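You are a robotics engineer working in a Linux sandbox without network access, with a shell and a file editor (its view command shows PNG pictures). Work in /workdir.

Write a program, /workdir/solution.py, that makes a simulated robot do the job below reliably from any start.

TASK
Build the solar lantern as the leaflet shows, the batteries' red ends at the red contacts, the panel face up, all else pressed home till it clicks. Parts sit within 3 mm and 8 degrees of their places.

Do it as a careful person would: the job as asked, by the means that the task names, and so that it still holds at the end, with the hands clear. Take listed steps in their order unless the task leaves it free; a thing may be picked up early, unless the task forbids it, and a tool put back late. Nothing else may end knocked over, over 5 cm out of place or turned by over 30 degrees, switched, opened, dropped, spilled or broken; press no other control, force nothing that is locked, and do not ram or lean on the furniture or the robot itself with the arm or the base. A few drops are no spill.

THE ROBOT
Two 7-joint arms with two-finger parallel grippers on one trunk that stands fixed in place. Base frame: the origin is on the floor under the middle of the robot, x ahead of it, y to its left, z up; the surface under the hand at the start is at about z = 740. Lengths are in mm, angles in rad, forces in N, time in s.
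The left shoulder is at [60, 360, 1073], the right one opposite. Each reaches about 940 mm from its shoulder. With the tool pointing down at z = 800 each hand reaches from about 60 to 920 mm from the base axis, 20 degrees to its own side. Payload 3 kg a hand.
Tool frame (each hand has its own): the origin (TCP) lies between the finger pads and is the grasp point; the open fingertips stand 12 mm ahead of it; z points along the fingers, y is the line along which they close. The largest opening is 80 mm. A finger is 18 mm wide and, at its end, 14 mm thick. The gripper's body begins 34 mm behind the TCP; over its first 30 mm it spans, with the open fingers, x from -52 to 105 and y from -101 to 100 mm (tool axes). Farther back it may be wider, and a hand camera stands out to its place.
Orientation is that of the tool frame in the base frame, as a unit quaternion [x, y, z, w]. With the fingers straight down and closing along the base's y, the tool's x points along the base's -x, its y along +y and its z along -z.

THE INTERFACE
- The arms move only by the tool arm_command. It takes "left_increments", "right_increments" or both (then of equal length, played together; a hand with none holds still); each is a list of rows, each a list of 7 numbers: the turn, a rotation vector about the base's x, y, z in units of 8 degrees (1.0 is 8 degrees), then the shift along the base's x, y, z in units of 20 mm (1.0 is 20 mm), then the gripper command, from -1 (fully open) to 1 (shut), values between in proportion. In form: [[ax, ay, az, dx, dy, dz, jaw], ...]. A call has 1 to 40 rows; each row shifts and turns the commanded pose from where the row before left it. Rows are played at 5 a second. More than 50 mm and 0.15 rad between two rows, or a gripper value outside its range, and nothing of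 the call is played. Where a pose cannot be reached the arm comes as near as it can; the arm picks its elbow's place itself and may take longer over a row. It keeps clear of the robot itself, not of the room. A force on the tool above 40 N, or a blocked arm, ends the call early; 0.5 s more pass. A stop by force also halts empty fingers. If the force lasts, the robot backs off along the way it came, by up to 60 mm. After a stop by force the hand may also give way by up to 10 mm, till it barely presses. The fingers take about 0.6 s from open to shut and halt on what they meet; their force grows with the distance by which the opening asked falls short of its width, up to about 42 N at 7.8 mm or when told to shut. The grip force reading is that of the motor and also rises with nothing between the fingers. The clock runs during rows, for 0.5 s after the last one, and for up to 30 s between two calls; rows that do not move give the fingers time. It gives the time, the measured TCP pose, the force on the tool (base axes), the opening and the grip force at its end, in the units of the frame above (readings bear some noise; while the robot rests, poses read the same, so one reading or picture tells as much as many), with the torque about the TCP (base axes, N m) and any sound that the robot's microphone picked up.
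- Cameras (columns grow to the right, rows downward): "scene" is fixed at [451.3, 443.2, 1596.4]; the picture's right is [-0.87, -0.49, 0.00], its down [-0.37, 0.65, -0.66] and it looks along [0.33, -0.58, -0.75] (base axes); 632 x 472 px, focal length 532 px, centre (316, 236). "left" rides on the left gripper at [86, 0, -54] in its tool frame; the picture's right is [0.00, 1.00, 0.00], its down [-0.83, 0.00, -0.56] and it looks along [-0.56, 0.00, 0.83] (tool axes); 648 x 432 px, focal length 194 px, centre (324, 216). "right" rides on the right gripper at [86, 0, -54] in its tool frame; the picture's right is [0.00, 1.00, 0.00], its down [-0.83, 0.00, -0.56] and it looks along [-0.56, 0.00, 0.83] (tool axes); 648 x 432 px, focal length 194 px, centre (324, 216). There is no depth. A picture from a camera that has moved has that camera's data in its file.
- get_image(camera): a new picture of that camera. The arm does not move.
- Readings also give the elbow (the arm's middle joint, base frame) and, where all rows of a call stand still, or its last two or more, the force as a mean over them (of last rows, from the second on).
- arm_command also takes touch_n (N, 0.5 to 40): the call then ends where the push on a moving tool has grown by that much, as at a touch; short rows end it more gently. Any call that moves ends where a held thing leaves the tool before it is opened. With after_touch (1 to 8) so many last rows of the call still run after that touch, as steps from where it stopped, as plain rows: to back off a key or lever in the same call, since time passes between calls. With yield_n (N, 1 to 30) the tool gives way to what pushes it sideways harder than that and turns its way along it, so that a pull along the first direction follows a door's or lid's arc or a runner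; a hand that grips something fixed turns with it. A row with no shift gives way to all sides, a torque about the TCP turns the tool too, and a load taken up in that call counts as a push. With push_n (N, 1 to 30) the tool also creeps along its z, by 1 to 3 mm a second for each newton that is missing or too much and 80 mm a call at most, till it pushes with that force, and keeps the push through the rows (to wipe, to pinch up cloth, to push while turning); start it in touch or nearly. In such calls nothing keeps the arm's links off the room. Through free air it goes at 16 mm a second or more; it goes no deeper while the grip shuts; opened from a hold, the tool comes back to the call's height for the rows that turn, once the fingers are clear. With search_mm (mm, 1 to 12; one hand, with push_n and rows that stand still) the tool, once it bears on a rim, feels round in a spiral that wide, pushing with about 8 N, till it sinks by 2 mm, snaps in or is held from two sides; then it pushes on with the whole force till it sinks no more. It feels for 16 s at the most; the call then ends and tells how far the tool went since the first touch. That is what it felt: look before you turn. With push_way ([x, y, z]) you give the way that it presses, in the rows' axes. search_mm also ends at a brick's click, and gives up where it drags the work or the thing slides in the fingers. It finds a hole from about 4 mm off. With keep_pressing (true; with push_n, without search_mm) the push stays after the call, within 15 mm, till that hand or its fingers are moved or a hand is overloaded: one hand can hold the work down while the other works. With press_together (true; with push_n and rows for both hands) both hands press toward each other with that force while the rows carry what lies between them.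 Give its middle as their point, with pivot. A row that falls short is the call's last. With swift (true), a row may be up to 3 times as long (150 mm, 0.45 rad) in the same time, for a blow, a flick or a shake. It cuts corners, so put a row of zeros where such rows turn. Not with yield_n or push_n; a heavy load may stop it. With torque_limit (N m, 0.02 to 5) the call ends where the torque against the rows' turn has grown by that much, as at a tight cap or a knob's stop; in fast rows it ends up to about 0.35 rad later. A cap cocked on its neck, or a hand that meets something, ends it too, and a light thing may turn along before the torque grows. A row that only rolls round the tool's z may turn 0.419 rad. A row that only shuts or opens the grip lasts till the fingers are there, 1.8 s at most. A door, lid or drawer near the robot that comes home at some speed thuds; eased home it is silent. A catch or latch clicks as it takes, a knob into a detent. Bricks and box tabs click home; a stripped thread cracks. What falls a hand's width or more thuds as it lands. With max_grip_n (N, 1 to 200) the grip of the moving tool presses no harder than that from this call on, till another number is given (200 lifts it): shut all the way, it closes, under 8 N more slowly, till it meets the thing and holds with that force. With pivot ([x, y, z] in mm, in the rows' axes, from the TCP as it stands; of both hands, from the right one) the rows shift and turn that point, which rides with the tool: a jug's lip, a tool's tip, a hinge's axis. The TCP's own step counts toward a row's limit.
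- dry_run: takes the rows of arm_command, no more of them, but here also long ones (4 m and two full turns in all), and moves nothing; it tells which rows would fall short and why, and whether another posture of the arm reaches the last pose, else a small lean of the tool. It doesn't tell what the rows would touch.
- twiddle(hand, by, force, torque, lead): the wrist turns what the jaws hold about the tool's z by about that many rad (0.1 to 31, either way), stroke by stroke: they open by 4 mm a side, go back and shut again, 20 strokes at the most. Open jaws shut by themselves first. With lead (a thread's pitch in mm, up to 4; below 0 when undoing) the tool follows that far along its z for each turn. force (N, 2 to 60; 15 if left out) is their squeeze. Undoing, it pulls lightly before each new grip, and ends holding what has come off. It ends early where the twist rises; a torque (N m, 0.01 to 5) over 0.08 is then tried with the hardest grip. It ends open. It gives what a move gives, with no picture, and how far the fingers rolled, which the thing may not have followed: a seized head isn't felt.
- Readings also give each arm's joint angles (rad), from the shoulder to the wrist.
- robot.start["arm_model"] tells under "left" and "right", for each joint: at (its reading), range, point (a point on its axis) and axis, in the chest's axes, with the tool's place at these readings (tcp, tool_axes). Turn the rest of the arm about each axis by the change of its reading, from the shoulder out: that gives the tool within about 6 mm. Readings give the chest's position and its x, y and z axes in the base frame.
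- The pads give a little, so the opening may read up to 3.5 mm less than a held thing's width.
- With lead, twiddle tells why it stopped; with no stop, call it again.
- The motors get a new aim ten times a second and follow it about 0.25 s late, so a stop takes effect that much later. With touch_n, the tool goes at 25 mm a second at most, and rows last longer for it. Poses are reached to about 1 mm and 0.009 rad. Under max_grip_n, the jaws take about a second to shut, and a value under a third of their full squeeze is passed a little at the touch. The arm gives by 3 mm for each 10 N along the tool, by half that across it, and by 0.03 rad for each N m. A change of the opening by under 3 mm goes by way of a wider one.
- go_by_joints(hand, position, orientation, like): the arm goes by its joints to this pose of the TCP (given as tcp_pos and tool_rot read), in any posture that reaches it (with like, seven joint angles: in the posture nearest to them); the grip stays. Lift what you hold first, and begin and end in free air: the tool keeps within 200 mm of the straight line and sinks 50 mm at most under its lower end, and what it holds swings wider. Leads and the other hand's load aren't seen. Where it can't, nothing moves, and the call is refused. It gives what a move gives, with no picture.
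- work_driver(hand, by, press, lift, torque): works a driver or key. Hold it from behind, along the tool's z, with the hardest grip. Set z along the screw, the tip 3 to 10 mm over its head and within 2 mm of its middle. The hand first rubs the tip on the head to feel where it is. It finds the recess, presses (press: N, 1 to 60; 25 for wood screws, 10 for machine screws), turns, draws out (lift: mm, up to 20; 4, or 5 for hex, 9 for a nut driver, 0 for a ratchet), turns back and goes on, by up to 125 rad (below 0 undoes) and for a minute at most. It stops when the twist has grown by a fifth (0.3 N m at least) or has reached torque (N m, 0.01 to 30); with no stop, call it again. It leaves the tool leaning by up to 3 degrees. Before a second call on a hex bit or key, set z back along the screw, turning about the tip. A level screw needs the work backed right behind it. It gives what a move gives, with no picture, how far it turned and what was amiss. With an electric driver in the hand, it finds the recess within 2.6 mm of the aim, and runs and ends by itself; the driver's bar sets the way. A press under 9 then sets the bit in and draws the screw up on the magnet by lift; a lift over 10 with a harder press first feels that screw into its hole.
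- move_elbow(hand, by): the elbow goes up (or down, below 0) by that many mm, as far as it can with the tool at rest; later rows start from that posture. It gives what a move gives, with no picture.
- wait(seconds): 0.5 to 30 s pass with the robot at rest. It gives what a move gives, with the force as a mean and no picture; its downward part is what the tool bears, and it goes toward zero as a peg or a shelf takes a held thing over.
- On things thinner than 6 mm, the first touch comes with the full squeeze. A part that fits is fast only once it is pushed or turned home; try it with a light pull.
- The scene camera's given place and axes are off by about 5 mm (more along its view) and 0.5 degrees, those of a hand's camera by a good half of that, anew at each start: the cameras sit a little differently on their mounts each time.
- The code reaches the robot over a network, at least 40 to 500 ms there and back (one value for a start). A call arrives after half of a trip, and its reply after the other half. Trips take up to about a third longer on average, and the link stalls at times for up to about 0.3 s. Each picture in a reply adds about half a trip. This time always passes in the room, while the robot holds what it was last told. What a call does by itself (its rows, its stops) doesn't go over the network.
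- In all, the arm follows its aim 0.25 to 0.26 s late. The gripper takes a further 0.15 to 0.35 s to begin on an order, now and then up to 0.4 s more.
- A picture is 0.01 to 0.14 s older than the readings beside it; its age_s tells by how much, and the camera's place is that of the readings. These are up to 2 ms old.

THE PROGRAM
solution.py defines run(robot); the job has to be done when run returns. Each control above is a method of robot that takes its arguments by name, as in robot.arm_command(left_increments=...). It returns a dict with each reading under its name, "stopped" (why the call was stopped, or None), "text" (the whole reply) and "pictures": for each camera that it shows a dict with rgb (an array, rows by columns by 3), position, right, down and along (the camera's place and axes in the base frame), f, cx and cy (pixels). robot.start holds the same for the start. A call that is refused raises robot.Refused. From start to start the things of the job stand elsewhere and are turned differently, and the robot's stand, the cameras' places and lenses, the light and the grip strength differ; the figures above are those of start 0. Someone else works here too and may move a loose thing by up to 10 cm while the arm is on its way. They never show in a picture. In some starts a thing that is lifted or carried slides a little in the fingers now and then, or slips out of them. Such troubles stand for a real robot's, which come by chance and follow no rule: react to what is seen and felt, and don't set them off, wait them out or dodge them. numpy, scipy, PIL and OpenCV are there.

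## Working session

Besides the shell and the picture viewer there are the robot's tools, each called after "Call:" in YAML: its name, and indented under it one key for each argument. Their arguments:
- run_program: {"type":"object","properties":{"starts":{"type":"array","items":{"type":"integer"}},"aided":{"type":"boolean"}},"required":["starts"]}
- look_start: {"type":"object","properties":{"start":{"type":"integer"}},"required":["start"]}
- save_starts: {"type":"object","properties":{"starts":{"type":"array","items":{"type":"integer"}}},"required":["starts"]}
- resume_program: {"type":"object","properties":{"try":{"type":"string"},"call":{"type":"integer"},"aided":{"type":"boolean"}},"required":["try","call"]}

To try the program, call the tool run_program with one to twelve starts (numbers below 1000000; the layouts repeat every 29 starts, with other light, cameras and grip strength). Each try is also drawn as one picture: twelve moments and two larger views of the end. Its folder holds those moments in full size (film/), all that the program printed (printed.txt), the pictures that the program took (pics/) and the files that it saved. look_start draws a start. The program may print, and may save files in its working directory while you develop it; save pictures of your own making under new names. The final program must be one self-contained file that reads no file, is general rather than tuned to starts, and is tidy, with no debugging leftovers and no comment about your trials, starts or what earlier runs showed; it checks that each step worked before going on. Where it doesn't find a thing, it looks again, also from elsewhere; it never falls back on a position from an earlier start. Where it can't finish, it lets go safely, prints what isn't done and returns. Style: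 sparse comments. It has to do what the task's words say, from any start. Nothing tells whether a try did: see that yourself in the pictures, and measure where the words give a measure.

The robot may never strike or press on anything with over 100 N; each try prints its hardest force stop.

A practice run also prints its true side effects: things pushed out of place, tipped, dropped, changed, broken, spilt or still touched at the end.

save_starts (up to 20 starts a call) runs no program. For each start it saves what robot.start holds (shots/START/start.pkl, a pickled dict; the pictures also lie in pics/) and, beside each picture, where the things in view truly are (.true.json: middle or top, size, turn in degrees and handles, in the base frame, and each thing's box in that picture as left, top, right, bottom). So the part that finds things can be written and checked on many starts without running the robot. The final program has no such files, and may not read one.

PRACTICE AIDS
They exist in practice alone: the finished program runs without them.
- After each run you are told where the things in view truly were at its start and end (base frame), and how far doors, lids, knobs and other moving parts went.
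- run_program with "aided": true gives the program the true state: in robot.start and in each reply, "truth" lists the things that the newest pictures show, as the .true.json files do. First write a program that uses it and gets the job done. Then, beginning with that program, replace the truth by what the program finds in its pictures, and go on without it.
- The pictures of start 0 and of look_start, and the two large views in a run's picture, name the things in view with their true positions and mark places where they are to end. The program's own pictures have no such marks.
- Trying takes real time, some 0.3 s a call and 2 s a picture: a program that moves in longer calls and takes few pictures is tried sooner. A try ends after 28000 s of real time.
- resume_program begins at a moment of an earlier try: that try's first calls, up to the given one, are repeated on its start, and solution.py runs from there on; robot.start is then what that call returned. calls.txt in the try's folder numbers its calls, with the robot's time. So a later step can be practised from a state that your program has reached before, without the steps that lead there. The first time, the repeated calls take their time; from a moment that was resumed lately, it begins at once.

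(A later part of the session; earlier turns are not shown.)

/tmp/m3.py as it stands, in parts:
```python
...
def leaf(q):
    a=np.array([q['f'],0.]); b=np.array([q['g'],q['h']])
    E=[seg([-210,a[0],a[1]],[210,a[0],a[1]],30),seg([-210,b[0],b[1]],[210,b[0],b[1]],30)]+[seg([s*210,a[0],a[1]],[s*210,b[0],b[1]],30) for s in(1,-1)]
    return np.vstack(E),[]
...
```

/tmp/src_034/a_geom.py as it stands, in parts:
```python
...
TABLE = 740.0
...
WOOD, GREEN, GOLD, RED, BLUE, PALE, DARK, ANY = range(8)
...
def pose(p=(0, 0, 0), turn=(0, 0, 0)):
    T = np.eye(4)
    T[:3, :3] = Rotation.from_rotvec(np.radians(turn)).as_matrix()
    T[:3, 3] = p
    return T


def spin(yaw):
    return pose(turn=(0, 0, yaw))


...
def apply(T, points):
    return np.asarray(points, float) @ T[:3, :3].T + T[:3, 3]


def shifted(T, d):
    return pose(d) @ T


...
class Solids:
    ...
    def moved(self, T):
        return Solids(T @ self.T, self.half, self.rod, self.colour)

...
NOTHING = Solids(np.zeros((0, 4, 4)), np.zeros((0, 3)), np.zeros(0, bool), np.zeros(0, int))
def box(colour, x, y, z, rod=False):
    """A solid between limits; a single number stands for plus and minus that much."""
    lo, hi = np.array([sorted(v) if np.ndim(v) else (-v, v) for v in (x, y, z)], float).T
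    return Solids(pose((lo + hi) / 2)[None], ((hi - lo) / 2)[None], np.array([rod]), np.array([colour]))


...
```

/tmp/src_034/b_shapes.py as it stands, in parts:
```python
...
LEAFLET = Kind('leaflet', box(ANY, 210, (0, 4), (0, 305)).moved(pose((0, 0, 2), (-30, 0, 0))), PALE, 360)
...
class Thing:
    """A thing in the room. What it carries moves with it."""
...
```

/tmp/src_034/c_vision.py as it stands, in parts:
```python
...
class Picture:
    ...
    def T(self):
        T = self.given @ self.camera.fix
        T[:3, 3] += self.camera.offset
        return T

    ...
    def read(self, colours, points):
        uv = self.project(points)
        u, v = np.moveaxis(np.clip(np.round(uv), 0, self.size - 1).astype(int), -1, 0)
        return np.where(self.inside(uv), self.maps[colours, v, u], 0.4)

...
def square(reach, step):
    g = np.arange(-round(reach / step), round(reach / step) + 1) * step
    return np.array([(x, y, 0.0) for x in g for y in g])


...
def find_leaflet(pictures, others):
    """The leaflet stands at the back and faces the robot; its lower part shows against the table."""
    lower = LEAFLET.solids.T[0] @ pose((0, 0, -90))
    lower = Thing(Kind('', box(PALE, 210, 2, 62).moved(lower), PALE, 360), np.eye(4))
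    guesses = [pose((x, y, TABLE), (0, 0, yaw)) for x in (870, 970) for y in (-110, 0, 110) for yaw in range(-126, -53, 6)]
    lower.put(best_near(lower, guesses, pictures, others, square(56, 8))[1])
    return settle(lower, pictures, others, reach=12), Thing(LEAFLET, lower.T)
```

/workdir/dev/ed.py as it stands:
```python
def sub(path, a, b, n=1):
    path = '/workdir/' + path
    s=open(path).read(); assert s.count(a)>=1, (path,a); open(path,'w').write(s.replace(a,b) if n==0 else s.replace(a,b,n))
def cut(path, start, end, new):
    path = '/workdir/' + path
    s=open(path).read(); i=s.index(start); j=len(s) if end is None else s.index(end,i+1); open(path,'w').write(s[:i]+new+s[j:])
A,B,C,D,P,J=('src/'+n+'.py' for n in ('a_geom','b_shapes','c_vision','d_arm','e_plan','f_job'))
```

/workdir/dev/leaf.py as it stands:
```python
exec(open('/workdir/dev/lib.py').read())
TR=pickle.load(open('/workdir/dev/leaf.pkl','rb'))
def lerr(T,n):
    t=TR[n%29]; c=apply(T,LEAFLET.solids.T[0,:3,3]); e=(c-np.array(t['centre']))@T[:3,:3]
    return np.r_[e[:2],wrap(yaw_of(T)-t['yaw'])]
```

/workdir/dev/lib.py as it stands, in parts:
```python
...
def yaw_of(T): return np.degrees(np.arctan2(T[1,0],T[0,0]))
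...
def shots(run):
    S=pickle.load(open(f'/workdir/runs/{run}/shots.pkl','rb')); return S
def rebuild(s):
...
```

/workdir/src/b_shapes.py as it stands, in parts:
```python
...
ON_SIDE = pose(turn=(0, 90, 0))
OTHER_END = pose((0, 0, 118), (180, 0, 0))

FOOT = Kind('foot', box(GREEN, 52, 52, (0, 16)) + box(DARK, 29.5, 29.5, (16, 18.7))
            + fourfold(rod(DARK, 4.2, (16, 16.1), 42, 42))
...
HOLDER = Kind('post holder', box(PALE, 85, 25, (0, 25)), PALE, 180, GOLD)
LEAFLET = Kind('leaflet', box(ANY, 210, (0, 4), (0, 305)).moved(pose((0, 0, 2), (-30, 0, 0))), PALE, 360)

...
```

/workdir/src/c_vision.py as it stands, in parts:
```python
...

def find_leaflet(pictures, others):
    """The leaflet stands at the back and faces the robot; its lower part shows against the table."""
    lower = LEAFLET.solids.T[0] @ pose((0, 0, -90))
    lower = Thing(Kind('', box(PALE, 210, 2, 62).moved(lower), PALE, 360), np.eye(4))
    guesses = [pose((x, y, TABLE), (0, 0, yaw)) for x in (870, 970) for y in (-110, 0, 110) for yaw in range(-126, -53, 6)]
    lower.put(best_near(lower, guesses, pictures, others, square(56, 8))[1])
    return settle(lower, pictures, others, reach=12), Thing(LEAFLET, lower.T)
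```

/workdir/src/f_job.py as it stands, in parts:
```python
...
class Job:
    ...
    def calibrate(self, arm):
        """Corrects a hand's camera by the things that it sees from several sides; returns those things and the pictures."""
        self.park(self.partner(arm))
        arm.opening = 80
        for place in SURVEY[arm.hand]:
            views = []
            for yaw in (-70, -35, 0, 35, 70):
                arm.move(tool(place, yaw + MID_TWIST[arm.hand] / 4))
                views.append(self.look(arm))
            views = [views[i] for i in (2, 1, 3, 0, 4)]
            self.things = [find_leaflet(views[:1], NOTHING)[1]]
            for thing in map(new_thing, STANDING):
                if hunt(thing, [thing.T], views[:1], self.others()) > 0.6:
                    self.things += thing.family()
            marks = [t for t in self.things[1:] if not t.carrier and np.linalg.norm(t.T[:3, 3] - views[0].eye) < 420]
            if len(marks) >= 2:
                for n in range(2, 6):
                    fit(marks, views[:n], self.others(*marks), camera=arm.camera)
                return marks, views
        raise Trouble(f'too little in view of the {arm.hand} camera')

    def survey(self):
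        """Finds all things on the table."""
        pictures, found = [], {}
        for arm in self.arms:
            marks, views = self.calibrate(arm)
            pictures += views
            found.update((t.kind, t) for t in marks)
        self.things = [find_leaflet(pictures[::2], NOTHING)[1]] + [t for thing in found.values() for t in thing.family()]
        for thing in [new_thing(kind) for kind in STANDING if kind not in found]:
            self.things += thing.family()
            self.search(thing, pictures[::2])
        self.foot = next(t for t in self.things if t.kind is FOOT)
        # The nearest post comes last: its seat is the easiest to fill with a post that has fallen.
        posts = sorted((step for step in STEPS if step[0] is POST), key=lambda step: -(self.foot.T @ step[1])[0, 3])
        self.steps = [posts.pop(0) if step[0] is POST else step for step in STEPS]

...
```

View /tmp/v.png

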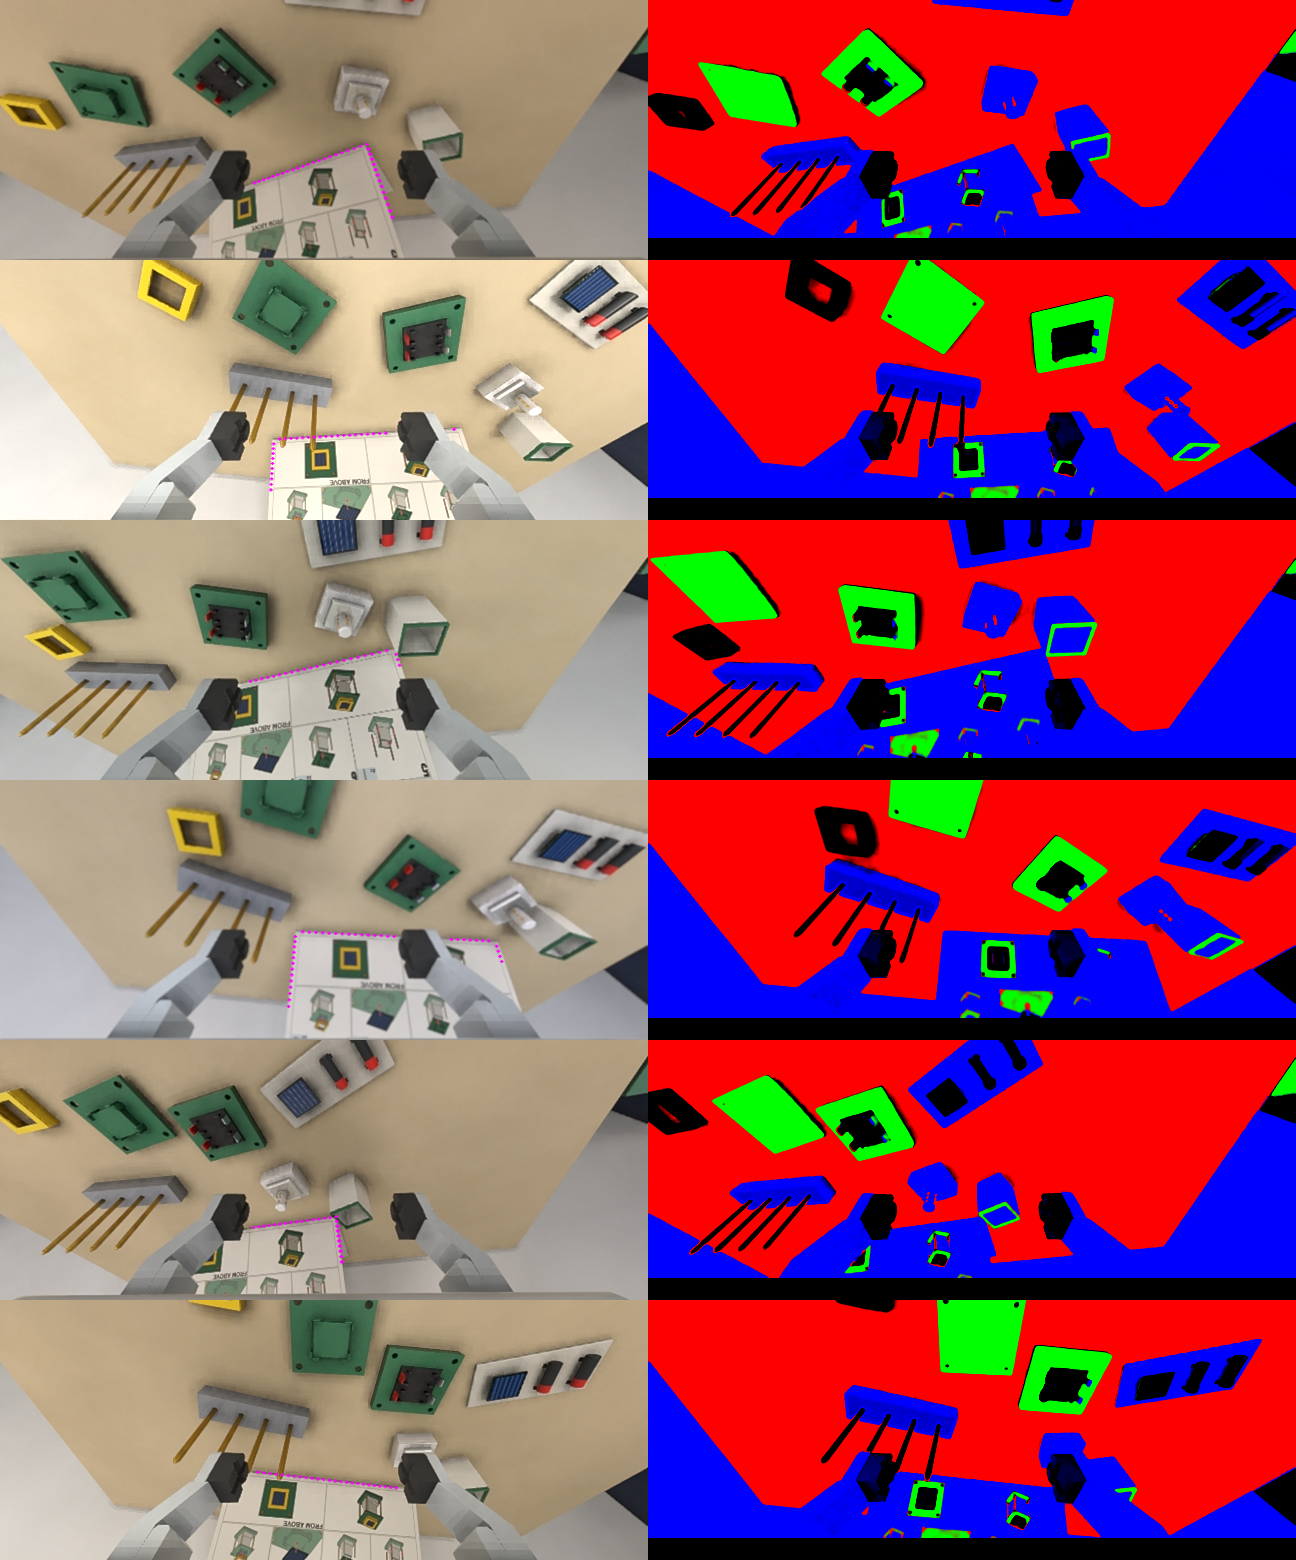

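```bash
cd /workdir && export OMP_NUM_THREADS=1 && cat > /tmp/e2.py <<'EOF'
exec(open('/workdir/dev/ed.py').read())
cut(C, "def find_leaflet(", None, '''def find_leaflet(pictures):
    """The leaflet stands at the back and faces the robot; its lower border shows against the table."""
    def wood(T, inset, shifts):
        border = ([(x, 0, inset) for x in range(-195, 196, 26)]
                  + [(side * (210 - inset), 0, z) for side in (1, -1) for z in range(20, 100, 10)])
        return sum(pic.read(WOOD, apply(T @ EASEL, border) + shifts[:, None]).sum(1) for pic in pictures)

    best = pose((950, -80, TABLE), (0, 0, -90))
    for reach, step, turn in ((240, 16, 30), (20, 4, 5), (5, 1, 1)):
        shifts, inset = square(reach, step), max(step, 3)
        guesses = [best @ spin(yaw) for yaw in np.linspace(-turn, turn, 13)]
        scores = np.array([wood(T, -inset, shifts) - wood(T, inset, shifts) for T in guesses])
        i, j = np.unravel_index(scores.argmax(), scores.shape)
        best = shifted(guesses[i], shifts[j])
    return Thing(LEAFLET, best)
''')
sub(B, "box(ANY, 210, (0, 4), (0, 305)).moved(pose((0, 0, 2), (-30, 0, 0)))", "box(ANY, 210, (0, 4), (0, 305)).moved(EASEL)")
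sub(B, "OTHER_END = pose((0, 0, 118), (180, 0, 0))\n", "OTHER_END = pose((0, 0, 118), (180, 0, 0))\nEASEL = pose((0, 0, 2), (-30, 0, 0))\n")
sub(J, "[find_leaflet(views[:1], NOTHING)[1]]", "[find_leaflet(views)]")
sub(J, "[find_leaflet(pictures[::2], NOTHING)[1]]", "[find_leaflet(pictures)]")
EOF
python3 /tmp/e2.py; cat > /tmp/tl.py <<'EOF'
exec(open('/workdir/dev/leaf.py').read())
for d in sorted(glob.glob('/workdir/runs/03[0456]*'))+sorted(glob.glob('/workdir/runs/02[89]*')):
    n=int(d.split('start')[1]); S=shots(d.split('/')[-1])
    P0=[rebuild(s) for s in S[:10]]
    P=[rebuild(dict(s,fix=[x for x in S if x['cam']==s['cam']][-1]['fix'])) for s in S[:10]]
    t0=time.time(); T=find_leaflet(P).T; dt=time.time()-t0
    f=lambda T:lerr(T,n).round() if n%29 in TR else np.r_[T[:2,3],yaw_of(T)].round()
    print(d[-11:],n%29,f(T),f(find_leaflet(P0[:5]).T),f(find_leaflet(P0[5:]).T),round(dt,1),flush=True)
EOF
python3 /tmp/tl.py
```

```text
030_start24 24 [ -0. -17.   1.] [  4. -20.  -0.] [  1. -20.   0.] 0.6
030_start25 25 [ 919. -111. -106.] [ 926. -110. -105.] [ 923. -115. -105.] 0.6
030_start26 26 [ 887. -218.  -97.] [ 886. -216.  -98.] [ 887. -221.  -98.] 0.6
030_start27 27 [ 945. -142.  -96.] [ 948. -139.  -97.] [ 943. -145.  -95.] 0.6
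030_start28 28 [904. -50. -93.] [902. -48. -93.] [902. -51. -92.] 0.6
030_start32 3 [  3. -19.  -0.] [ -3. -20.   0.] [ -1. -23.   1.] 0.6
034_start24 24 [  0. -16.   0.] [  3. -20.  -0.] [  2. -20.   1.] 0.7
034_start33 4 [  1. -18.   0.] [ -5. -11.   1.] [  5. -16.  -0.] 0.6
034_start34 5 [  1. -18.  -0.] [  3. -21.  -0.] [ -1. -17.   1.] 0.6
034_start35 6 [  7. -15.   0.] [ -2. -11.   0.] [ 14. -16.  -0.] 0.6
034_start36 7 [  2. -18.  -1.] [-11. -20.  -0.] [ -2. -19.  -0.] 0.6
034_start37 8 [ -2. -17.  -0.] [ -4. -12.   0.] [ -1. -19.  -0.] 0.6
034_start38 9 [  2. -17.  -0.] [  3. -17.   0.] [  2. -22.   1.] 0.6
034_start39 10 [  2. -18.  -0.] [ -0. -18.  -0.] [ -4. -19.   1.] 0.7
035_start10 10 [  1. -16.  -1.] [ -3. -18.  -1.] [ -1. -20.   0.] 0.6
035_start24 24 [ -0. -18.   0.] [  4. -20.  -0.] [  2. -20.   1.] 0.6
/035_start3 3 [  1. -18.   0.] [ -0. -18.  -0.] [  2. -19.   1.] 0.6
/035_start5 5 [  0. -17.   0.] [  1. -23.   0.] [  3. -23.  -0.] 0.6
/035_start8 8 [ -2. -18.   0.] [ -3. -11.  -0.] [ -1. -14.  -0.] 0.6
/035_start9 9 [ -1. -17.   0.] [  1. -18.  -0.] [ -1. -17.   1.] 0.6
036_start40 11 [  7. -14.  -1.] [  2. -22.  -0.] [  1. -17.   0.] 0.6
036_start41 12 [  2. -16.  -1.] [ -3. -18.  -0.] [  1. -17.   2.] 0.7
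036_start42 13 [  3. -18.   0.] [ -5. -10.   1.] [  3. -22.  -0.] 0.6
036_start43 14 [  1. -16.  -0.] [ -6. -19.   0.] [  3. -18.   0.] 0.6
036_start44 15 [  0. -17.   0.] [-2. -9.  0.] [ -0. -17.   2.] 0.6
036_start45 16 [  1. -17.   0.] [  4. -19.   0.] [ -1. -14.   2.] 0.6
036_start46 17 [  1. -18.   1.] [  2. -21.  -0.] [  4. -20.   0.] 0.6
036_start47 18 [  1. -18.  -0.] [  1. -21.   0.] [  1. -19.   1.] 0.6
036_start48 19 [ -1. -15.  -0.] [-12. -15.  -1.] [ -3. -17.   0.] 0.6
036_start49 20 [  1. -18.   0.] [ -1. -21.   1.] [ -1. -15.   1.] 0.7
036_start50 21 [ -2. -16.   0.] [ -4. -11.   1.] [ -7. -14.   1.] 0.7
036_start51 22 [ -1. -18.   0.] [ -2. -13.   0.] [  1. -21.   1.] 0.7
/028_start1 1 [  2. -17.  -1.] [  1. -19.  -1.] [ -1. -19.   0.] 0.7
028_start13 13 [  0. -18.   0.] [ -1. -17.  -0.] [  1. -16.   0.] 0.6
028_start14 14 [  0. -18.   0.] [ -3. -15.   0.] [ 6. -8.  0.] 0.6
028_start15 15 [ -1. -17.   0.] [ -0. -22.   0.] [ -4. -19.   2.] 0.6
/028_start2 2 [ -0. -16.   0.] [ -1. -21.  -0.] [  3. -12.   1.] 0.6
/028_start7 7 [  8. -16.   0.] [-15. -18.  -0.] [ -3. -19.  -0.] 0.6
029_start16 16 [ -2. -19.   0.] [  3. -19.  -1.] [  2. -14.  -0.] 0.6
029_start19 19 [ -1. -17.  -1.] [ -8. -14.  -0.] [ -5. -19.   1.] 0.6
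029_start20 20 [ -2. -16.   1.] [ -4. -11.   0.] [  5. -11.   0.] 0.6
029_start21 21 [ -3. -16.   0.] [ -1. -19.  -1.] [  0. -19.   1.] 0.6
029_start22 22 [  1. -19.  -0.] [  1. -13.   0.] [  2. -20.   0.] 0.7
029_start23 23 [  1. -18.   0.] [ -0. -21.   0.] [ -2. -21.  -0.] 0.7
```

```bash
cd /workdir && ls && wc -l src/*.py && cat build.sh && ls runs | tail -15
```

```text
build.sh
dev
pics
runs
shots
solution.py
src
start0
  182 src/a_geom.py
  108 src/b_shapes.py
  462 src/c_vision.py
  182 src/d_arm.py
  211 src/e_plan.py
  630 src/f_job.py
 1775 total
#!/bin/bash
cd /workdir
cat src/[a-y]_*.py > solution.py
if [ "$1" != final ]; then echo "_EXTRA = [n for n in ('calibrate', 'approach', 'take', 'carry', 'insert', 'fill', 'deliver', 'thumb', 'rake', 'search', 'confirm', 'recover', 'put_back', 'fasten') if hasattr(Job, n)]" >> solution.py; cat dev/debug.py >> solution.py; [ -n "$1" ] && cat "$1" >> solution.py; fi
python3 -c "import solution" && wc -l solution.py
035_start5
035_start8
035_start9
036_start40
036_start41
036_start42
036_start43
036_start44
036_start45
036_start46
036_start47
036_start48
036_start49
036_start50
036_start51
```

```bash
cd /workdir && sed -n 1,420p src/f_job.py
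```

```text
# ---------------------------------------------------------------- the job

STANDING = (ROOF, FOOT, FRAME, REST, SHADE, LAMP, HOLDER)
SURVEY = {'left': [(680, 80, 950), (660, -40, 970), (640, 170, 970)],
          'right': [(680, -230, 950), (660, -100, 970), (640, -330, 970)]}
LOOKOUTS = [('right', (660, -80, 960), 0), ('left', (680, 200, 960), 20), ('right', (680, -380, 960), -20),
            ('left', (720, 60, 960), -70), ('right', (720, -220, 960), 70), ('left', (560, 40, 1020), -10)]
CRUISE = 925
SURE = 0.5


def lies(kind):
    """The ways in which a thing can lie on the table."""
    ways = [ON_SIDE] if kind is POST else [np.eye(4), ON_SIDE] if kind is SHADE else [np.eye(4)]
    return [raised(T, TABLE - kind.solids.moved(T).lowest()) for T in ways]


def new_thing(kind):
    thing = Thing(kind, raised(np.eye(4), TABLE))
    for part, place in LOADS.get(kind, []):
        Thing(part, thing.T @ place).ride(thing)
    return thing


class Job:
    def __init__(self, robot):
        self.link = Link(robot)
        self.arms = [Arm(self.link, hand) for hand in HANDS]
        self.things, self.steps = [], list(STEPS)
        self.foot = self.plan = self.astray = None

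    def others(self, *things):
        left_out = [t for thing in things if thing for t in thing.family()]
        return join(t.kind.solids.moved(t.T) for t in self.things if t not in left_out)

    def partner(self, arm):
        return self.arms[arm is self.arms[0]]

    def look(self, arm):
        reply = self.link.call('get_image', camera=arm.hand)
        robot = arm.solids()[:-2] + self.partner(arm).solids()
        return Picture(arm.camera, reply['pictures'][arm.hand], arm.T[:3, 3], robot)

    def travel(self, arm, goal, floor=0):
        way = passage(arm, goal, self.others(arm.held) + self.partner(arm).solids().grown(10), floor)
        if not way:
            raise Trouble(f'no clear way for the {arm.hand} arm')
        arm.move(*way)

    def park(self, arm):
        goal = tool(PARK[arm.hand])
        if distance(arm.T, goal) > 30:
            way = passage(arm, goal, self.others(arm.held) + self.partner(arm).solids().grown(10), CRUISE)
            arm.play(arm.route(way if way and arm.reaches(way) else [raised(arm.aim, max(0, 1030 - arm.aim[2, 3]))], 42))
        if distance(arm.T, goal) > 30 or arm.folded(0.6):
            arm.unfold(goal)

    # ---- finding things

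    def calibrate(self, arm):
        """Corrects a hand's camera by the things that it sees from several sides; returns those things and the pictures."""
        self.park(self.partner(arm))
        arm.opening = 80
        for place in SURVEY[arm.hand]:
            views = []
            for yaw in (-70, -35, 0, 35, 70):
                arm.move(tool(place, yaw + MID_TWIST[arm.hand] / 4))
                views.append(self.look(arm))
            views = [views[i] for i in (2, 1, 3, 0, 4)]
            self.things = [find_leaflet(views)]
            for thing in map(new_thing, STANDING):
                if hunt(thing, [thing.T], views[:1], self.others()) > 0.6:
                    self.things += thing.family()
            marks = [t for t in self.things[1:] if not t.carrier and np.linalg.norm(t.T[:3, 3] - views[0].eye) < 420]
            if len(marks) >= 2:
                for n in range(2, 6):
                    fit(marks, views[:n], self.others(*marks), camera=arm.camera)
                return marks, views
        raise Trouble(f'too little in view of the {arm.hand} camera')

    def survey(self):
        """Finds all things on the table."""
        pictures, found = [], {}
        for arm in self.arms:
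            marks, views = self.calibrate(arm)
            pictures += views
            found.update((t.kind, t) for t in marks)
        self.things = [find_leaflet(pictures)] + [t for thing in found.values() for t in thing.family()]
        for thing in [new_thing(kind) for kind in STANDING if kind not in found]:
            self.things += thing.family()
            self.search(thing, pictures[::2])
        self.foot = next(t for t in self.things if t.kind is FOOT)
        # The nearest post comes last: its seat is the easiest to fill with a post that has fallen.
        posts = sorted((step for step in STEPS if step[0] is POST), key=lambda step: -(self.foot.T @ step[1])[0, 3])
        self.steps = [posts.pop(0) if step[0] is POST else step for step in STEPS]

    def look_round(self):
        """Yields pictures of the table from many places."""
        for hand, place, yaw in LOOKOUTS:
            arm = self.arms[HANDS.index(hand)]
            if not self.partner(arm).held:
                self.park(self.partner(arm))
                self.travel(arm, tool(place, yaw), CRUISE)
                yield self.look(arm)

    def look_at(self, place):
        """Pictures of a place from several sides."""
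        arm, pictures = self.arms[int(place[1] < -50)], []
        self.park(self.partner(arm))
        if arm.folded():
            self.park(arm)
        arm.opening = 80
        for T in viewpoints(arm.hand, place, self.others()):
            way = passage(arm, T, self.others().grown(15))
            if way and arm.reaches(way):
                arm.move(*way)
                pictures.append(self.look(arm))
        return pictures

    def search(self, thing, pictures):
        """Finds a thing that stands on the table, if need be from other places."""
        before, lie = thing.T, lies(thing.kind)[:1]
        for pic in itertools.chain(pictures[-1:], self.look_round()):
            pictures = [other for other in pictures[-5:] if other is not pic] + [pic]
            if hunt(thing, lie, pictures, self.others(thing)) > SURE:
                return
            thing.put(before)
        raise Trouble(f'cannot find the {thing.kind.name}')

    def retrieve(self, part, guesses):
        """Finds a part that has gone astray, however it lies."""
        part.ride(None)
        others, centre, best = self.others(part), np.r_[part.middle()[:2], TABLE + 20], (SURE, None, None)
        part.put(shifted(part.T, centre - part.middle()))
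        for wide in (False, True):
            pictures = list(self.look_round()) if wide else self.look_at(centre)
            for place in strays(part.kind, pictures, others) if pictures else []:
                close = pictures if not wide and np.linalg.norm(place - centre) < 45 else self.look_at(place)
                if len(close) < 2:
                    continue
                place = min(strays(part.kind, close, others) or [place], key=lambda p: np.linalg.norm(p - place))
                found = [(tumbled(part, place, guesses, close, others), part.T, close)]
                if hunt(part, lies(part.kind), close, others, reach=40):
                    found.append((sureness(part, close, others) + 0.06, part.T, close))
                best = max([best] + found, key=lambda f: f[0])
                if best[0] > 0.65:
                    break
            if best[0] > 0.65 - 0.15 * wide and best[2]:
                part.put(best[1])
                if part.kind is PANEL:
                    read_lines(part, best[2])
                if part.kind is POST:
                    read_point(part, guesses, best[2])
                return
        raise Trouble(f'cannot find the {part.kind.name}')

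    def follow(self, thing, pic, least):
        """Looks for a thing that has been moved a little way; returns whether it was found."""
        before = thing.T
        found = hunt(thing, [before], [pic], self.others(thing), reach=140) > least
        if found and thing.kind.period % 360 or found and any(t.kind is LAMP for t in thing.load):
            turns = [thing.T @ spin(yaw) for yaw in range(0, 360, thing.kind.period % 360 or 90)]
            thing.put(min(turns, key=lambda T: np.linalg.norm(turn_between(T, before))))
        if found and thing.kind is POST:
            read_point(thing, [shifted(before, thing.middle() - apply(before, 59 * UP))], [pic])
        if not found:
            thing.put(before)
        return found

    def locate(self, thing, pic):
        """Measures a thing that should be in the picture."""
        before = thing.T
        if thing.carrier:
            self.locate(thing.carrier, pic)
            score, share = likeness(thing.solids(), thing.kind.key, [pic], self.others(thing))
            if score[0] > SURE or share < 0.2:
                return
        elif settle(thing, [pic], self.others(thing)) > SURE:
            return
        else:
            thing.put(before)
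            if self.follow(thing, pic, SURE):
                return
        if thing.kind.bites:
            self.retrieve(thing, [before])
        else:
            self.search(thing, [pic])

    def review(self, pic, wanted=None):
        """Checks that things are still where they were; returns how far the most moved one went."""
        before = [t.T for t in self.things]
        for thing in self.things:
            if thing.carrier or thing.kind is LEAFLET or wanted in thing.family() or any(thing is a.held for a in self.arms):
                continue
            score, share = likeness(thing.solids(), thing.kind.key, [pic], self.others(thing))
            if share > 0.6 and score[0] < 0.5 and np.linalg.norm(thing.T[:3, 3] - pic.eye) < 450:
                self.follow(thing, pic, max(SURE, score[0] + 0.2))
        if wanted:
            self.locate(wanted, pic)
        return max(distance(t.T, T) for t, T in zip(self.things, before))

    # ---- choosing

    def loose(self):
        return [t for t in self.things if t.kind.bites and t.carrier is not self.foot]

    def ways(self, part, goals, without=None):
        others = self.others(part, without)
        return sorted((plan for arm in self.arms for plan in plans(arm, part, goals, others)), key=lambda plan: plan.cost)

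    def free_spots(self, part, near, yaw):
        """Poses on the table with room all round."""
        others, rated = self.others(part), []
        lie = spin(yaw) @ lies(part.kind)[0]
        middle = part.solids(lie).T[:, :3, 3].mean(0) * (1, 1, 0)
        for x, y in itertools.product(range(585, 800, 30), range(-420, 330, 30)):
            T = shifted(lie, (x, y, 0) - middle)
            room = part.solids(T).gap(others, 90)
            if room > 22:
                rated.append((np.hypot(x - near[0], y - near[1]) - 3 * room, x, y, T))
        return [r[-1] for r in sorted(rated, key=lambda r: r[:3])]

    def relays(self, part, goals):
        """Ways to set a part down where it can be taken afresh, with the cost of both legs."""
        found, T = [], part.T
        for turn in (0, 45, -45):
            for spot in self.free_spots(part, (620, goals[0][1, 3]), heading(goals[0] @ DOWN) + turn)[:16:2]:
                first = self.ways(part, alike(part.kind, spot))[:1]
                part.T = spot
                second = self.ways(part, goals)[:1] if first else []
                part.T = T
                if second:
                    first[0].cost += second[0].cost + 3
                    found += first
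        return found

    def clearings(self, part, goals):
        """Ways to move a loose neighbour that is in the hand's way."""
        found = []
        for other in self.loose():
            if other.carrier or other is part or min(distance(other.T, part.T), distance(other.T, goals[0])) > 200:
                continue
            then = self.ways(part, goals, other)[:1] or self.ways(part, [raised(part.T, 60)], other)[:1]
            if not then or self.ways(part, [raised(part.T, 60)]) and not self.ways(part, goals, other):
                continue
            spots = [T for T in self.free_spots(other, other.T[:2, 3], heading(other.T @ DOWN))
                     if min(distance(T, part.T), distance(T, goals[0])) > 170]
            for first in self.ways(other, [G for T in spots[:6] for G in alike(other.kind, T)])[:1] if spots else []:
                first.cost += then[0].cost + 5
                found.append(first)
        return found

    def rescues(self, part):
        """Ways to bring a part that is of no use as it lies into the open, as upright as a hand can turn it."""
        spots, rolls = self.free_spots(part, (650, part.T[1, 3]), 0), range(0, 360, 15 if part.kind is POST else 90)
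        for lean, drop in ((0, 0), (25, 0), (45, 0), (45, 25), (65, 0), (65, 25), (80, 45), (90, 0)):
            if not spots or lean and (part.kind in (POST, BATTERY) or lean > tilt(part.T @ DOWN) - 30):
                break
            place = part.solids(spots[0]).T[:, :3, 3].mean(0)
            goals = [spin(yaw) @ pose(turn=(0, lean, 0)) @ lies(part.kind)[0] @ spin(roll)
                     for yaw in range(0, 360, 30) for roll in rolls]
            goals = [shifted(T, place - part.solids(T).T[:, :3, 3].mean(0)) for T in goals]
            found = self.ways(part, [raised(T, TABLE + drop - part.solids(T).lowest()) for T in goals])
            if found:
                return found
        return []

    def reachable(self, options):
        """The cheapest of the plans that the robot itself says it can reach."""
        for plan in sorted(options, key=lambda plan: plan.cost)[:12]:
            arm, pick, place = plan.arm, plan.origin @ plan.grasp, plan.goal @ plan.grasp
            way = [backed(pick, HOVER), pick, raised(place, HOVER), place]
            self.park(self.partner(arm))
            if arm.folded() or not arm.reaches(way):
                self.park(arm)
                if not arm.reaches(way):
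                    continue
            return plan
        return None

    def choose(self, parts, seat):
        """The next move towards filling a seat with one of the parts, if there is one."""
        goals = alike(parts[0].kind, self.foot.T @ seat)
        options = [plan for part in parts for plan in self.ways(part, goals)]
        for plan in options:
            plan.seat = inv(self.foot.T) @ plan.goal
        plan = self.reachable([plan for plan in options if plan.cost < 12 or plan.part.kind is POST])
        if not plan:
            plan = self.reachable(options + [plan for part in parts
                                             for plan in self.relays(part, goals) + self.clearings(part, goals)])
        return plan or self.reachable([plan for part in parts if not part.carrier for plan in self.rescues(part)])

    # ---- handling

    def rake(self, part):
        """Draws a part that no hand can take into the open, and finds it there; returns whether it could."""
        for arm, T, pull, behind in itertools.islice(rakings(self.arms, part, self.others(part)), 8):
            height = part.solids().highest() - TABLE + 10
            self.park(self.partner(arm))
            arm.opening = 0
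            route = passage(arm, raised(T, max(height, HOVER)), self.others() + self.partner(arm).solids())
            if route and arm.reaches(route + [T, shifted(T, pull)]):
                arm.move(*route, raised(T, height))
                arm.feel(height + 5, 2, 1.2)
                if behind:
                    arm.move(raised(arm.aim, 1), step=1)
                    arm.feel(np.linalg.norm(pull), 8, 3, unit(pull))
                else:
                    arm.play(arm.route([shifted(arm.aim, pull)], 2.5, ease=False), push_n=2.5, push_way=[0, 0, -1])
                arm.move(raised(arm.aim, HOVER), step=12)
                self.retrieve(part, [shifted(part.T, pull), part.T])
                return True
        return False

    def approach(self, kind, seat):
        """Brings a hand over the part to be moved next, and sees that it is still there."""
        for _ in range(10):
            parts = [t for t in self.loose() if t.kind is kind]
            way_in = join(kind.solids.moved(raised(self.foot.T @ seat, dz)) for dz in (0, 15, 30))
            parts = [t for t in parts if t.solids().gap(way_in) < 3] or parts
            plan = self.choose(parts, seat)
            if not plan:
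                if any(self.rake(t) for t in parts if not t.carrier):
                    continue
                for pic in self.look_round():
                    self.review(pic)
                raise Trouble(f'no way to bring the {kind.name} to its place')
            arm, part = plan.arm, plan.part
            arm.opening = plan.opening
            pick = part.T @ plan.grasp
            over = backed(pick, max(HOVER, CRUISE - 25 - pick[2, 3]))
            self.travel(arm, over, CRUISE - 25)
            if self.review(self.look(arm), part) > 6 or distance(arm.T, over) > 10:
                continue
            arm.move(backed(part.T @ plan.grasp, 38), step=25)
            before = part.T
            self.locate(part, self.look(arm))
            if distance(before, part.T) < 6 and distance(arm.T, part.T @ plan.grasp) < 50:
                return plan
        raise Trouble(f'the {kind.name} does not stay put')

    def take(self, plan):
        arm, part = plan.arm, plan.part
        pick, plan.origin, self.astray = part.T @ plan.grasp, part.T, part
        arm.move(backed(pick, 30), step=10)
        if arm.feel(27, 4, 4, (pick - backed(pick, 1))[:3, 3]):
            raise Trouble(f'the fingers met something over the {part.kind.name}')
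        arm.move(pick, step=1.5)
        for _ in range(5):
            if abs(arm.T[2, 3] - pick[2, 3]) < 0.7 and arm.solids().lowest() > TABLE + 0.65:
                break
            arm.move(backed(pick, 1.5), pick, step=1.5)
        arm.jaws(0)
        if abs(arm.width - plan.width + 1) > 3:
            raise Trouble(f'the grip on the {part.kind.name} is {arm.width} mm wide')
        part.ride(None)
        arm.bite = plan.width
        arm.held, arm.grasp, self.astray = part, plan.grasp @ pose((inv(pick) @ arm.T)[:3, 3] * (1, 0, 1)), None
        arm.move(raised(arm.aim, 30), step=10)

    def target(self, plan):
        return plan.goal if plan.seat is None else self.foot.T @ plan.seat

    def carry(self, plan):
        """Takes the held part to well over its goal, and sees that nothing there has moved."""
        arm, part = plan.arm, plan.part
        for _ in range(4):
            goal = self.target(plan)
            self.travel(arm, raised(goal, hover(goal, self.others(part))) @ arm.grasp)
            pic = self.look(arm)
            in_view = likeness(self.foot.solids(), GREEN, [pic], self.others(self.foot))[1] > 0.3
            if self.review(pic, self.foot if in_view and plan.seat is not None else None) < 8:
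                return
        raise Trouble('things do not stay put')

    def watch(self, plan):
        """Brings the other hand to where its camera sees the held part from the side; returns the arms that see it."""
        arm, part, helper = plan.arm, plan.part, self.partner(plan.arm)
        drop = part.T[2, 3] - self.target(plan)[2, 3] - part.kind.entry
        hands = join(arm.solids().moved(pose(-dz * UP)).grown(15) for dz in (0, drop / 2, drop + 15))
        others = self.others() + hands + forearm(arm.T, np.array(arm.state[arm.hand + '_elbow']))
        helper.opening = 80
        for T in lookouts(helper.hand, part, arm.T, arm.width, drop, self.others(part), others)[:12]:
            way = passage(helper, T, others)
            if way and helper.reaches(way):
                helper.move(*way)
                return [arm, helper]
        return [arm]

    def view_lantern(self, arms):
        """Pictures of the lantern, each camera tied to it so that its errors drop out."""
        foot, before = self.foot, self.foot.T
        pictures = [self.look(arm) for arm in arms]
        if settle(foot, pictures, self.others(foot)) < SURE:
            foot.put(before)
            self.follow(foot, pictures[-1], SURE)
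            raise Trouble('the lantern is not where it was')
        for pic in pictures:
            T = foot.T
            fit([foot], [pic], self.others(foot), (1, 1, 0.5, 0.01, 0.01, 0.3), radii=(2, 1.5))
            pic.given = T @ inv(foot.T) @ pic.given
            foot.put(T)
        return pictures

    def measure(self, plan, arms):
        """Sees how the part sits in the fingers."""
        arm, part = plan.arm, plan.part
        pictures = [self.look(a) for a in arms] if plan.seat is None else self.view_lantern(arms)
        arm.check_grip()
        if in_fingers(part, arm.T, plan.width, pictures, self.others(part)) > SURE:
            arm.grasp = inv(part.T) @ arm.T
        part.put(arm.T @ inv(arm.grasp))

    def lower(self, arm, seat):
        """Lowers the held part till it can drop into its seat; returns whether it got there.

        Pressed in while gripped, it would wrench the joints below it.
        """
```

```bash
cd /workdir && sed -n 420,640p src/f_job.py
```

```text
        """
        part, kind = arm.held, arm.held.kind
        for force in (2, 2, 2.5, 2.5):
            bottom = arm.solids().lowest() + 2 if kind is PANEL else part.T[2, 3]
            left = bottom - seat[2, 3] - (6 if kind is ROOF else 2.6)
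            if left < 0.8 or not arm.feel(left, force, 0.7) or part.T[2, 3] - seat[2, 3] < kind.entry - 2.5:
                return True
        return False

    def press(self, arm, seat):
        """Presses the held part home; returns whether it went in."""
        part, kind, snaps = arm.held, arm.held.kind, self.link.snaps
        arm.feel(kind.entry + 10, 3, 1.4)
        arm.push(kind.press, 8)
        if kind is POST and self.link.snaps == snaps and part.T[2, 3] - seat[2, 3] > kind.entry - 3:
            arm.play([arm.aim] * 8, push_n=kind.press, search_mm=4, push_way=[0, 0, -1])
        if self.link.snaps == snaps and part.T[2, 3] - seat[2, 3] < kind.entry - 3:
            arm.push(kind.press + 8, 10)
        arm.push(1, 7)
        return self.link.snaps > snaps or part.T[2, 3] - seat[2, 3] < kind.entry / 2

    def insert(self, plan, arms):
        """Brings the held part into its seat."""
        arm, part, kind, silent = plan.arm, plan.part, plan.part.kind, 0
        for nudge in ((0, 0), (0, 0), (1.2, 0), (-1.2, 0), (0, 1.2), (0, -1.2)):
            arm.move(raised(self.target(plan), kind.entry + 9) @ arm.grasp, step=18)
            self.measure(plan, arms)
            seat, snaps = self.target(plan), self.link.snaps
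            arm.move(seat @ pose((*nudge, kind.entry + 4)) @ arm.grasp, step=3)
            entered = self.lower(arm, seat) if kind.gentle or kind is PANEL else self.press(arm, seat)
            part.clicked = self.link.snaps > snaps
            if part.clicked:
                return
            arm.check_grip()
            silent += entered
            if entered and (kind is not POST or plan.origin[2, 2] > 0.9):
                return
            arm.move(raised(arm.aim, 10 + 10 * entered), step=5)
            if silent == 2:
                plan.origin, arm.grasp = plan.origin @ OTHER_END, OTHER_END @ arm.grasp
                self.put_back(plan)
                raise Trouble('the post is upside down')
        raise Trouble(f'the {kind.name} does not go in')

    def let_go(self, arm):
        part, arm.held = arm.held, None
        arm.jaws(min(80, arm.bite + part.kind.narrow))
        arm.move(raised(arm.aim, HOVER), step=16)

    def confirm(self, plan, arms):
        """Whether the part that was let go is seen in its seat."""
        part = plan.part
        pictures = self.view_lantern(arms)
        part.put(self.target(plan))
        fit([part], pictures, self.others(part), (2, 2, 2, 3, 3, 3), radii=(5, 3, 2, 1.5), leeway=1)
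        sure = max(sureness(part, [pic], self.others(part)) for pic in pictures)
        return sure > SURE and part.misfit(self.target(plan)) < 5

    def book(self, part, step, T):
        """Counts a part as in its seat."""
        self.steps, self.astray = [other for other in self.steps if other is not step], None
        part.put(T)
        part.ride(self.foot)

    def deliver(self, plan):
        """Takes the held part to its goal."""
        arm, part = plan.arm, plan.part
        self.carry(plan)
        arms = self.watch(plan)
        self.measure(plan, arms)
        if plan.seat is None:
            arm.move(raised(plan.goal, 8) @ arm.grasp, step=12)
            arm.feel(14, 2.5, 1.2)
            part.put(plan.goal)
            self.let_go(arm)
            if part.kind is not POST and tilt(plan.goal @ DOWN) > 5:
                self.retrieve(part, [])
            return
        self.insert(plan, arms)
        self.astray = part
        self.let_go(arm)
        if not part.clicked and not self.confirm(plan, arms):
            raise Trouble(f'the {part.kind.name} is not seen in its seat')
        self.book(part, self.steps[0], self.target(plan))
        self.park(self.partner(arm))

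    def put_back(self, plan):
        """Returns the held part to where it was taken from."""
        arm, part = plan.arm, plan.part
        self.travel(arm, raised(plan.origin, hover(plan.origin, self.others(part))) @ arm.grasp)
        arm.move(raised(plan.origin, 30) @ arm.grasp, step=12)
        arm.feel(36, 2.5, 1.4)
        self.astray = part
        self.let_go(arm)

    def recover(self, plan):
        """Gets the hands clear after a mishap, and finds a part that has gone astray."""
        arm, part = plan.arm, plan.part
        if arm.held and arm.lost():
            arm.held, self.astray = None, part
        if not arm.held:
            arm.jaws(min(80, max(arm.width, plan.width + part.kind.narrow)))
        arm.move(raised(arm.aim, max(20, CRUISE - arm.aim[2, 3])), step=16)
        self.park(self.partner(arm))
        if not arm.held:
            self.park(arm)
        if not self.astray:
            return
        steps = list(itertools.takewhile(lambda step: step[0] is part.kind, self.steps))
        self.retrieve(part, [plan.origin] + [self.foot.T @ seat for _, seat in steps])
        self.astray = None
        for step, yaw in itertools.product(steps, (0, 90) if part.kind is PANEL else (0,)):
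            for T in alike(part.kind, self.foot.T @ step[1] @ spin(yaw)):
                if part.misfit(raised(T, np.clip(part.T[2, 3] - T[2, 3], 0, part.kind.entry - 4))) < 3.5:
                    return self.book(part, step, T)

    # ---- pressing home

    def unlatched(self):
        """How many of the seated parts have not clicked, or have popped loose again."""
        return sum(t.kind.press > 0 for t in self.foot.load) - self.link.snaps + self.link.pops

    def thumb(self, part, force):
        """Presses on a seated part with the fingertips, if a hand can get at it."""
        for arm, opening, T, way in thumbings(self.arms, part, self.others(part))[:6]:
            near = shifted(T, -8 * way)
            far = near @ pose((0, 0, -45))
            self.park(self.partner(arm))
            arm.opening = opening
            route = passage(arm, far, self.others() + self.partner(arm).solids())
            if route and arm.reaches(route + [near, T]):
                arm.move(*route)
                arm.move(near, step=12)
                snaps = self.link.snaps
                if arm.feel(16, 2, 0.6, way) and self.link.snaps == snaps:
                    arm.coax(force, way)
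                if not part.clicked and self.link.snaps == snaps:
                    arm.push(part.kind.press + 8, 10)
                    arm.push(1, 7)
                part.clicked |= self.link.snaps > snaps
                arm.move(shifted(arm.aim, -8 * way), far, step=8)
                return

    def fasten(self):
        """Presses on the seated parts till every joint has been heard to close; the lamp's pops most readily."""
        parts = [t for t in self.foot.load[::-1] if t.kind.press]
        lamp = [t for t in parts if t.kind is LAMP]
        order = ([t for t in parts if not t.clicked] + lamp + [t for t in parts if t.kind.gentle] + lamp
                 + [t for t in parts if t.kind is POST])
        for force, part in itertools.product((3.5, 5, 7), order):
            if self.unlatched() > 0:
                self.thumb(part, force if part.clicked else 8)
        if self.unlatched() > 0:
            print(f'Not done: a click is missing after the {self.foot.load[-1].kind.name}')
        self.link.snaps += self.unlatched()

    # ---- the whole

    def fill(self):
        """Fills the next seat of the lantern, whatever goes wrong on the way."""
        count, trouble, failures = len(self.steps), None, 0
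        for _ in range(12):
            try:
                if trouble and self.plan:
                    self.recover(self.plan)
                trouble = None
                if len(self.steps) < count:
                    return self.fasten()
                if self.plan and self.plan.arm.held and failures >= 2:
                    self.put_back(self.plan)
                    self.recover(self.plan)
                if not (self.plan and self.plan.arm.held):
                    self.plan, failures = self.approach(*self.steps[0]), 0
                    self.take(self.plan)
                self.deliver(self.plan)
            except Trouble as mishap:
                print(f'{mishap}; trying again')
                trouble, failures = mishap, failures + 1
                if failures > 4:
                    break
        raise Trouble(trouble or 'too many tries')

    def set_down(self, arm):
        """Puts the held part back, or else straight down."""
        try:
            self.put_back(self.plan)
        except Trouble:
            if arm.held:
                arm.feel(arm.solids().lowest() - TABLE, 2.5, 4)
                self.let_go(arm)

    def withdraw(self):
        """Lets go of what is still held and takes the hands clear."""
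        for arm in sorted(self.arms, key=lambda arm: arm.held is not None):
            try:
                if arm.held:
                    self.set_down(arm)
                self.park(arm)
            except Trouble as trouble:
                print(f'Not done: clearing the {arm.hand} hand ({trouble})')


def run(robot):
    job = Job(robot)
    try:
        job.survey()
        while job.steps:
            job.fill()
    except Trouble as trouble:
        print(f'Not done: {", ".join(kind.name for kind, _ in job.steps) or "pressing home"} ({trouble})')
    job.withdraw()
```

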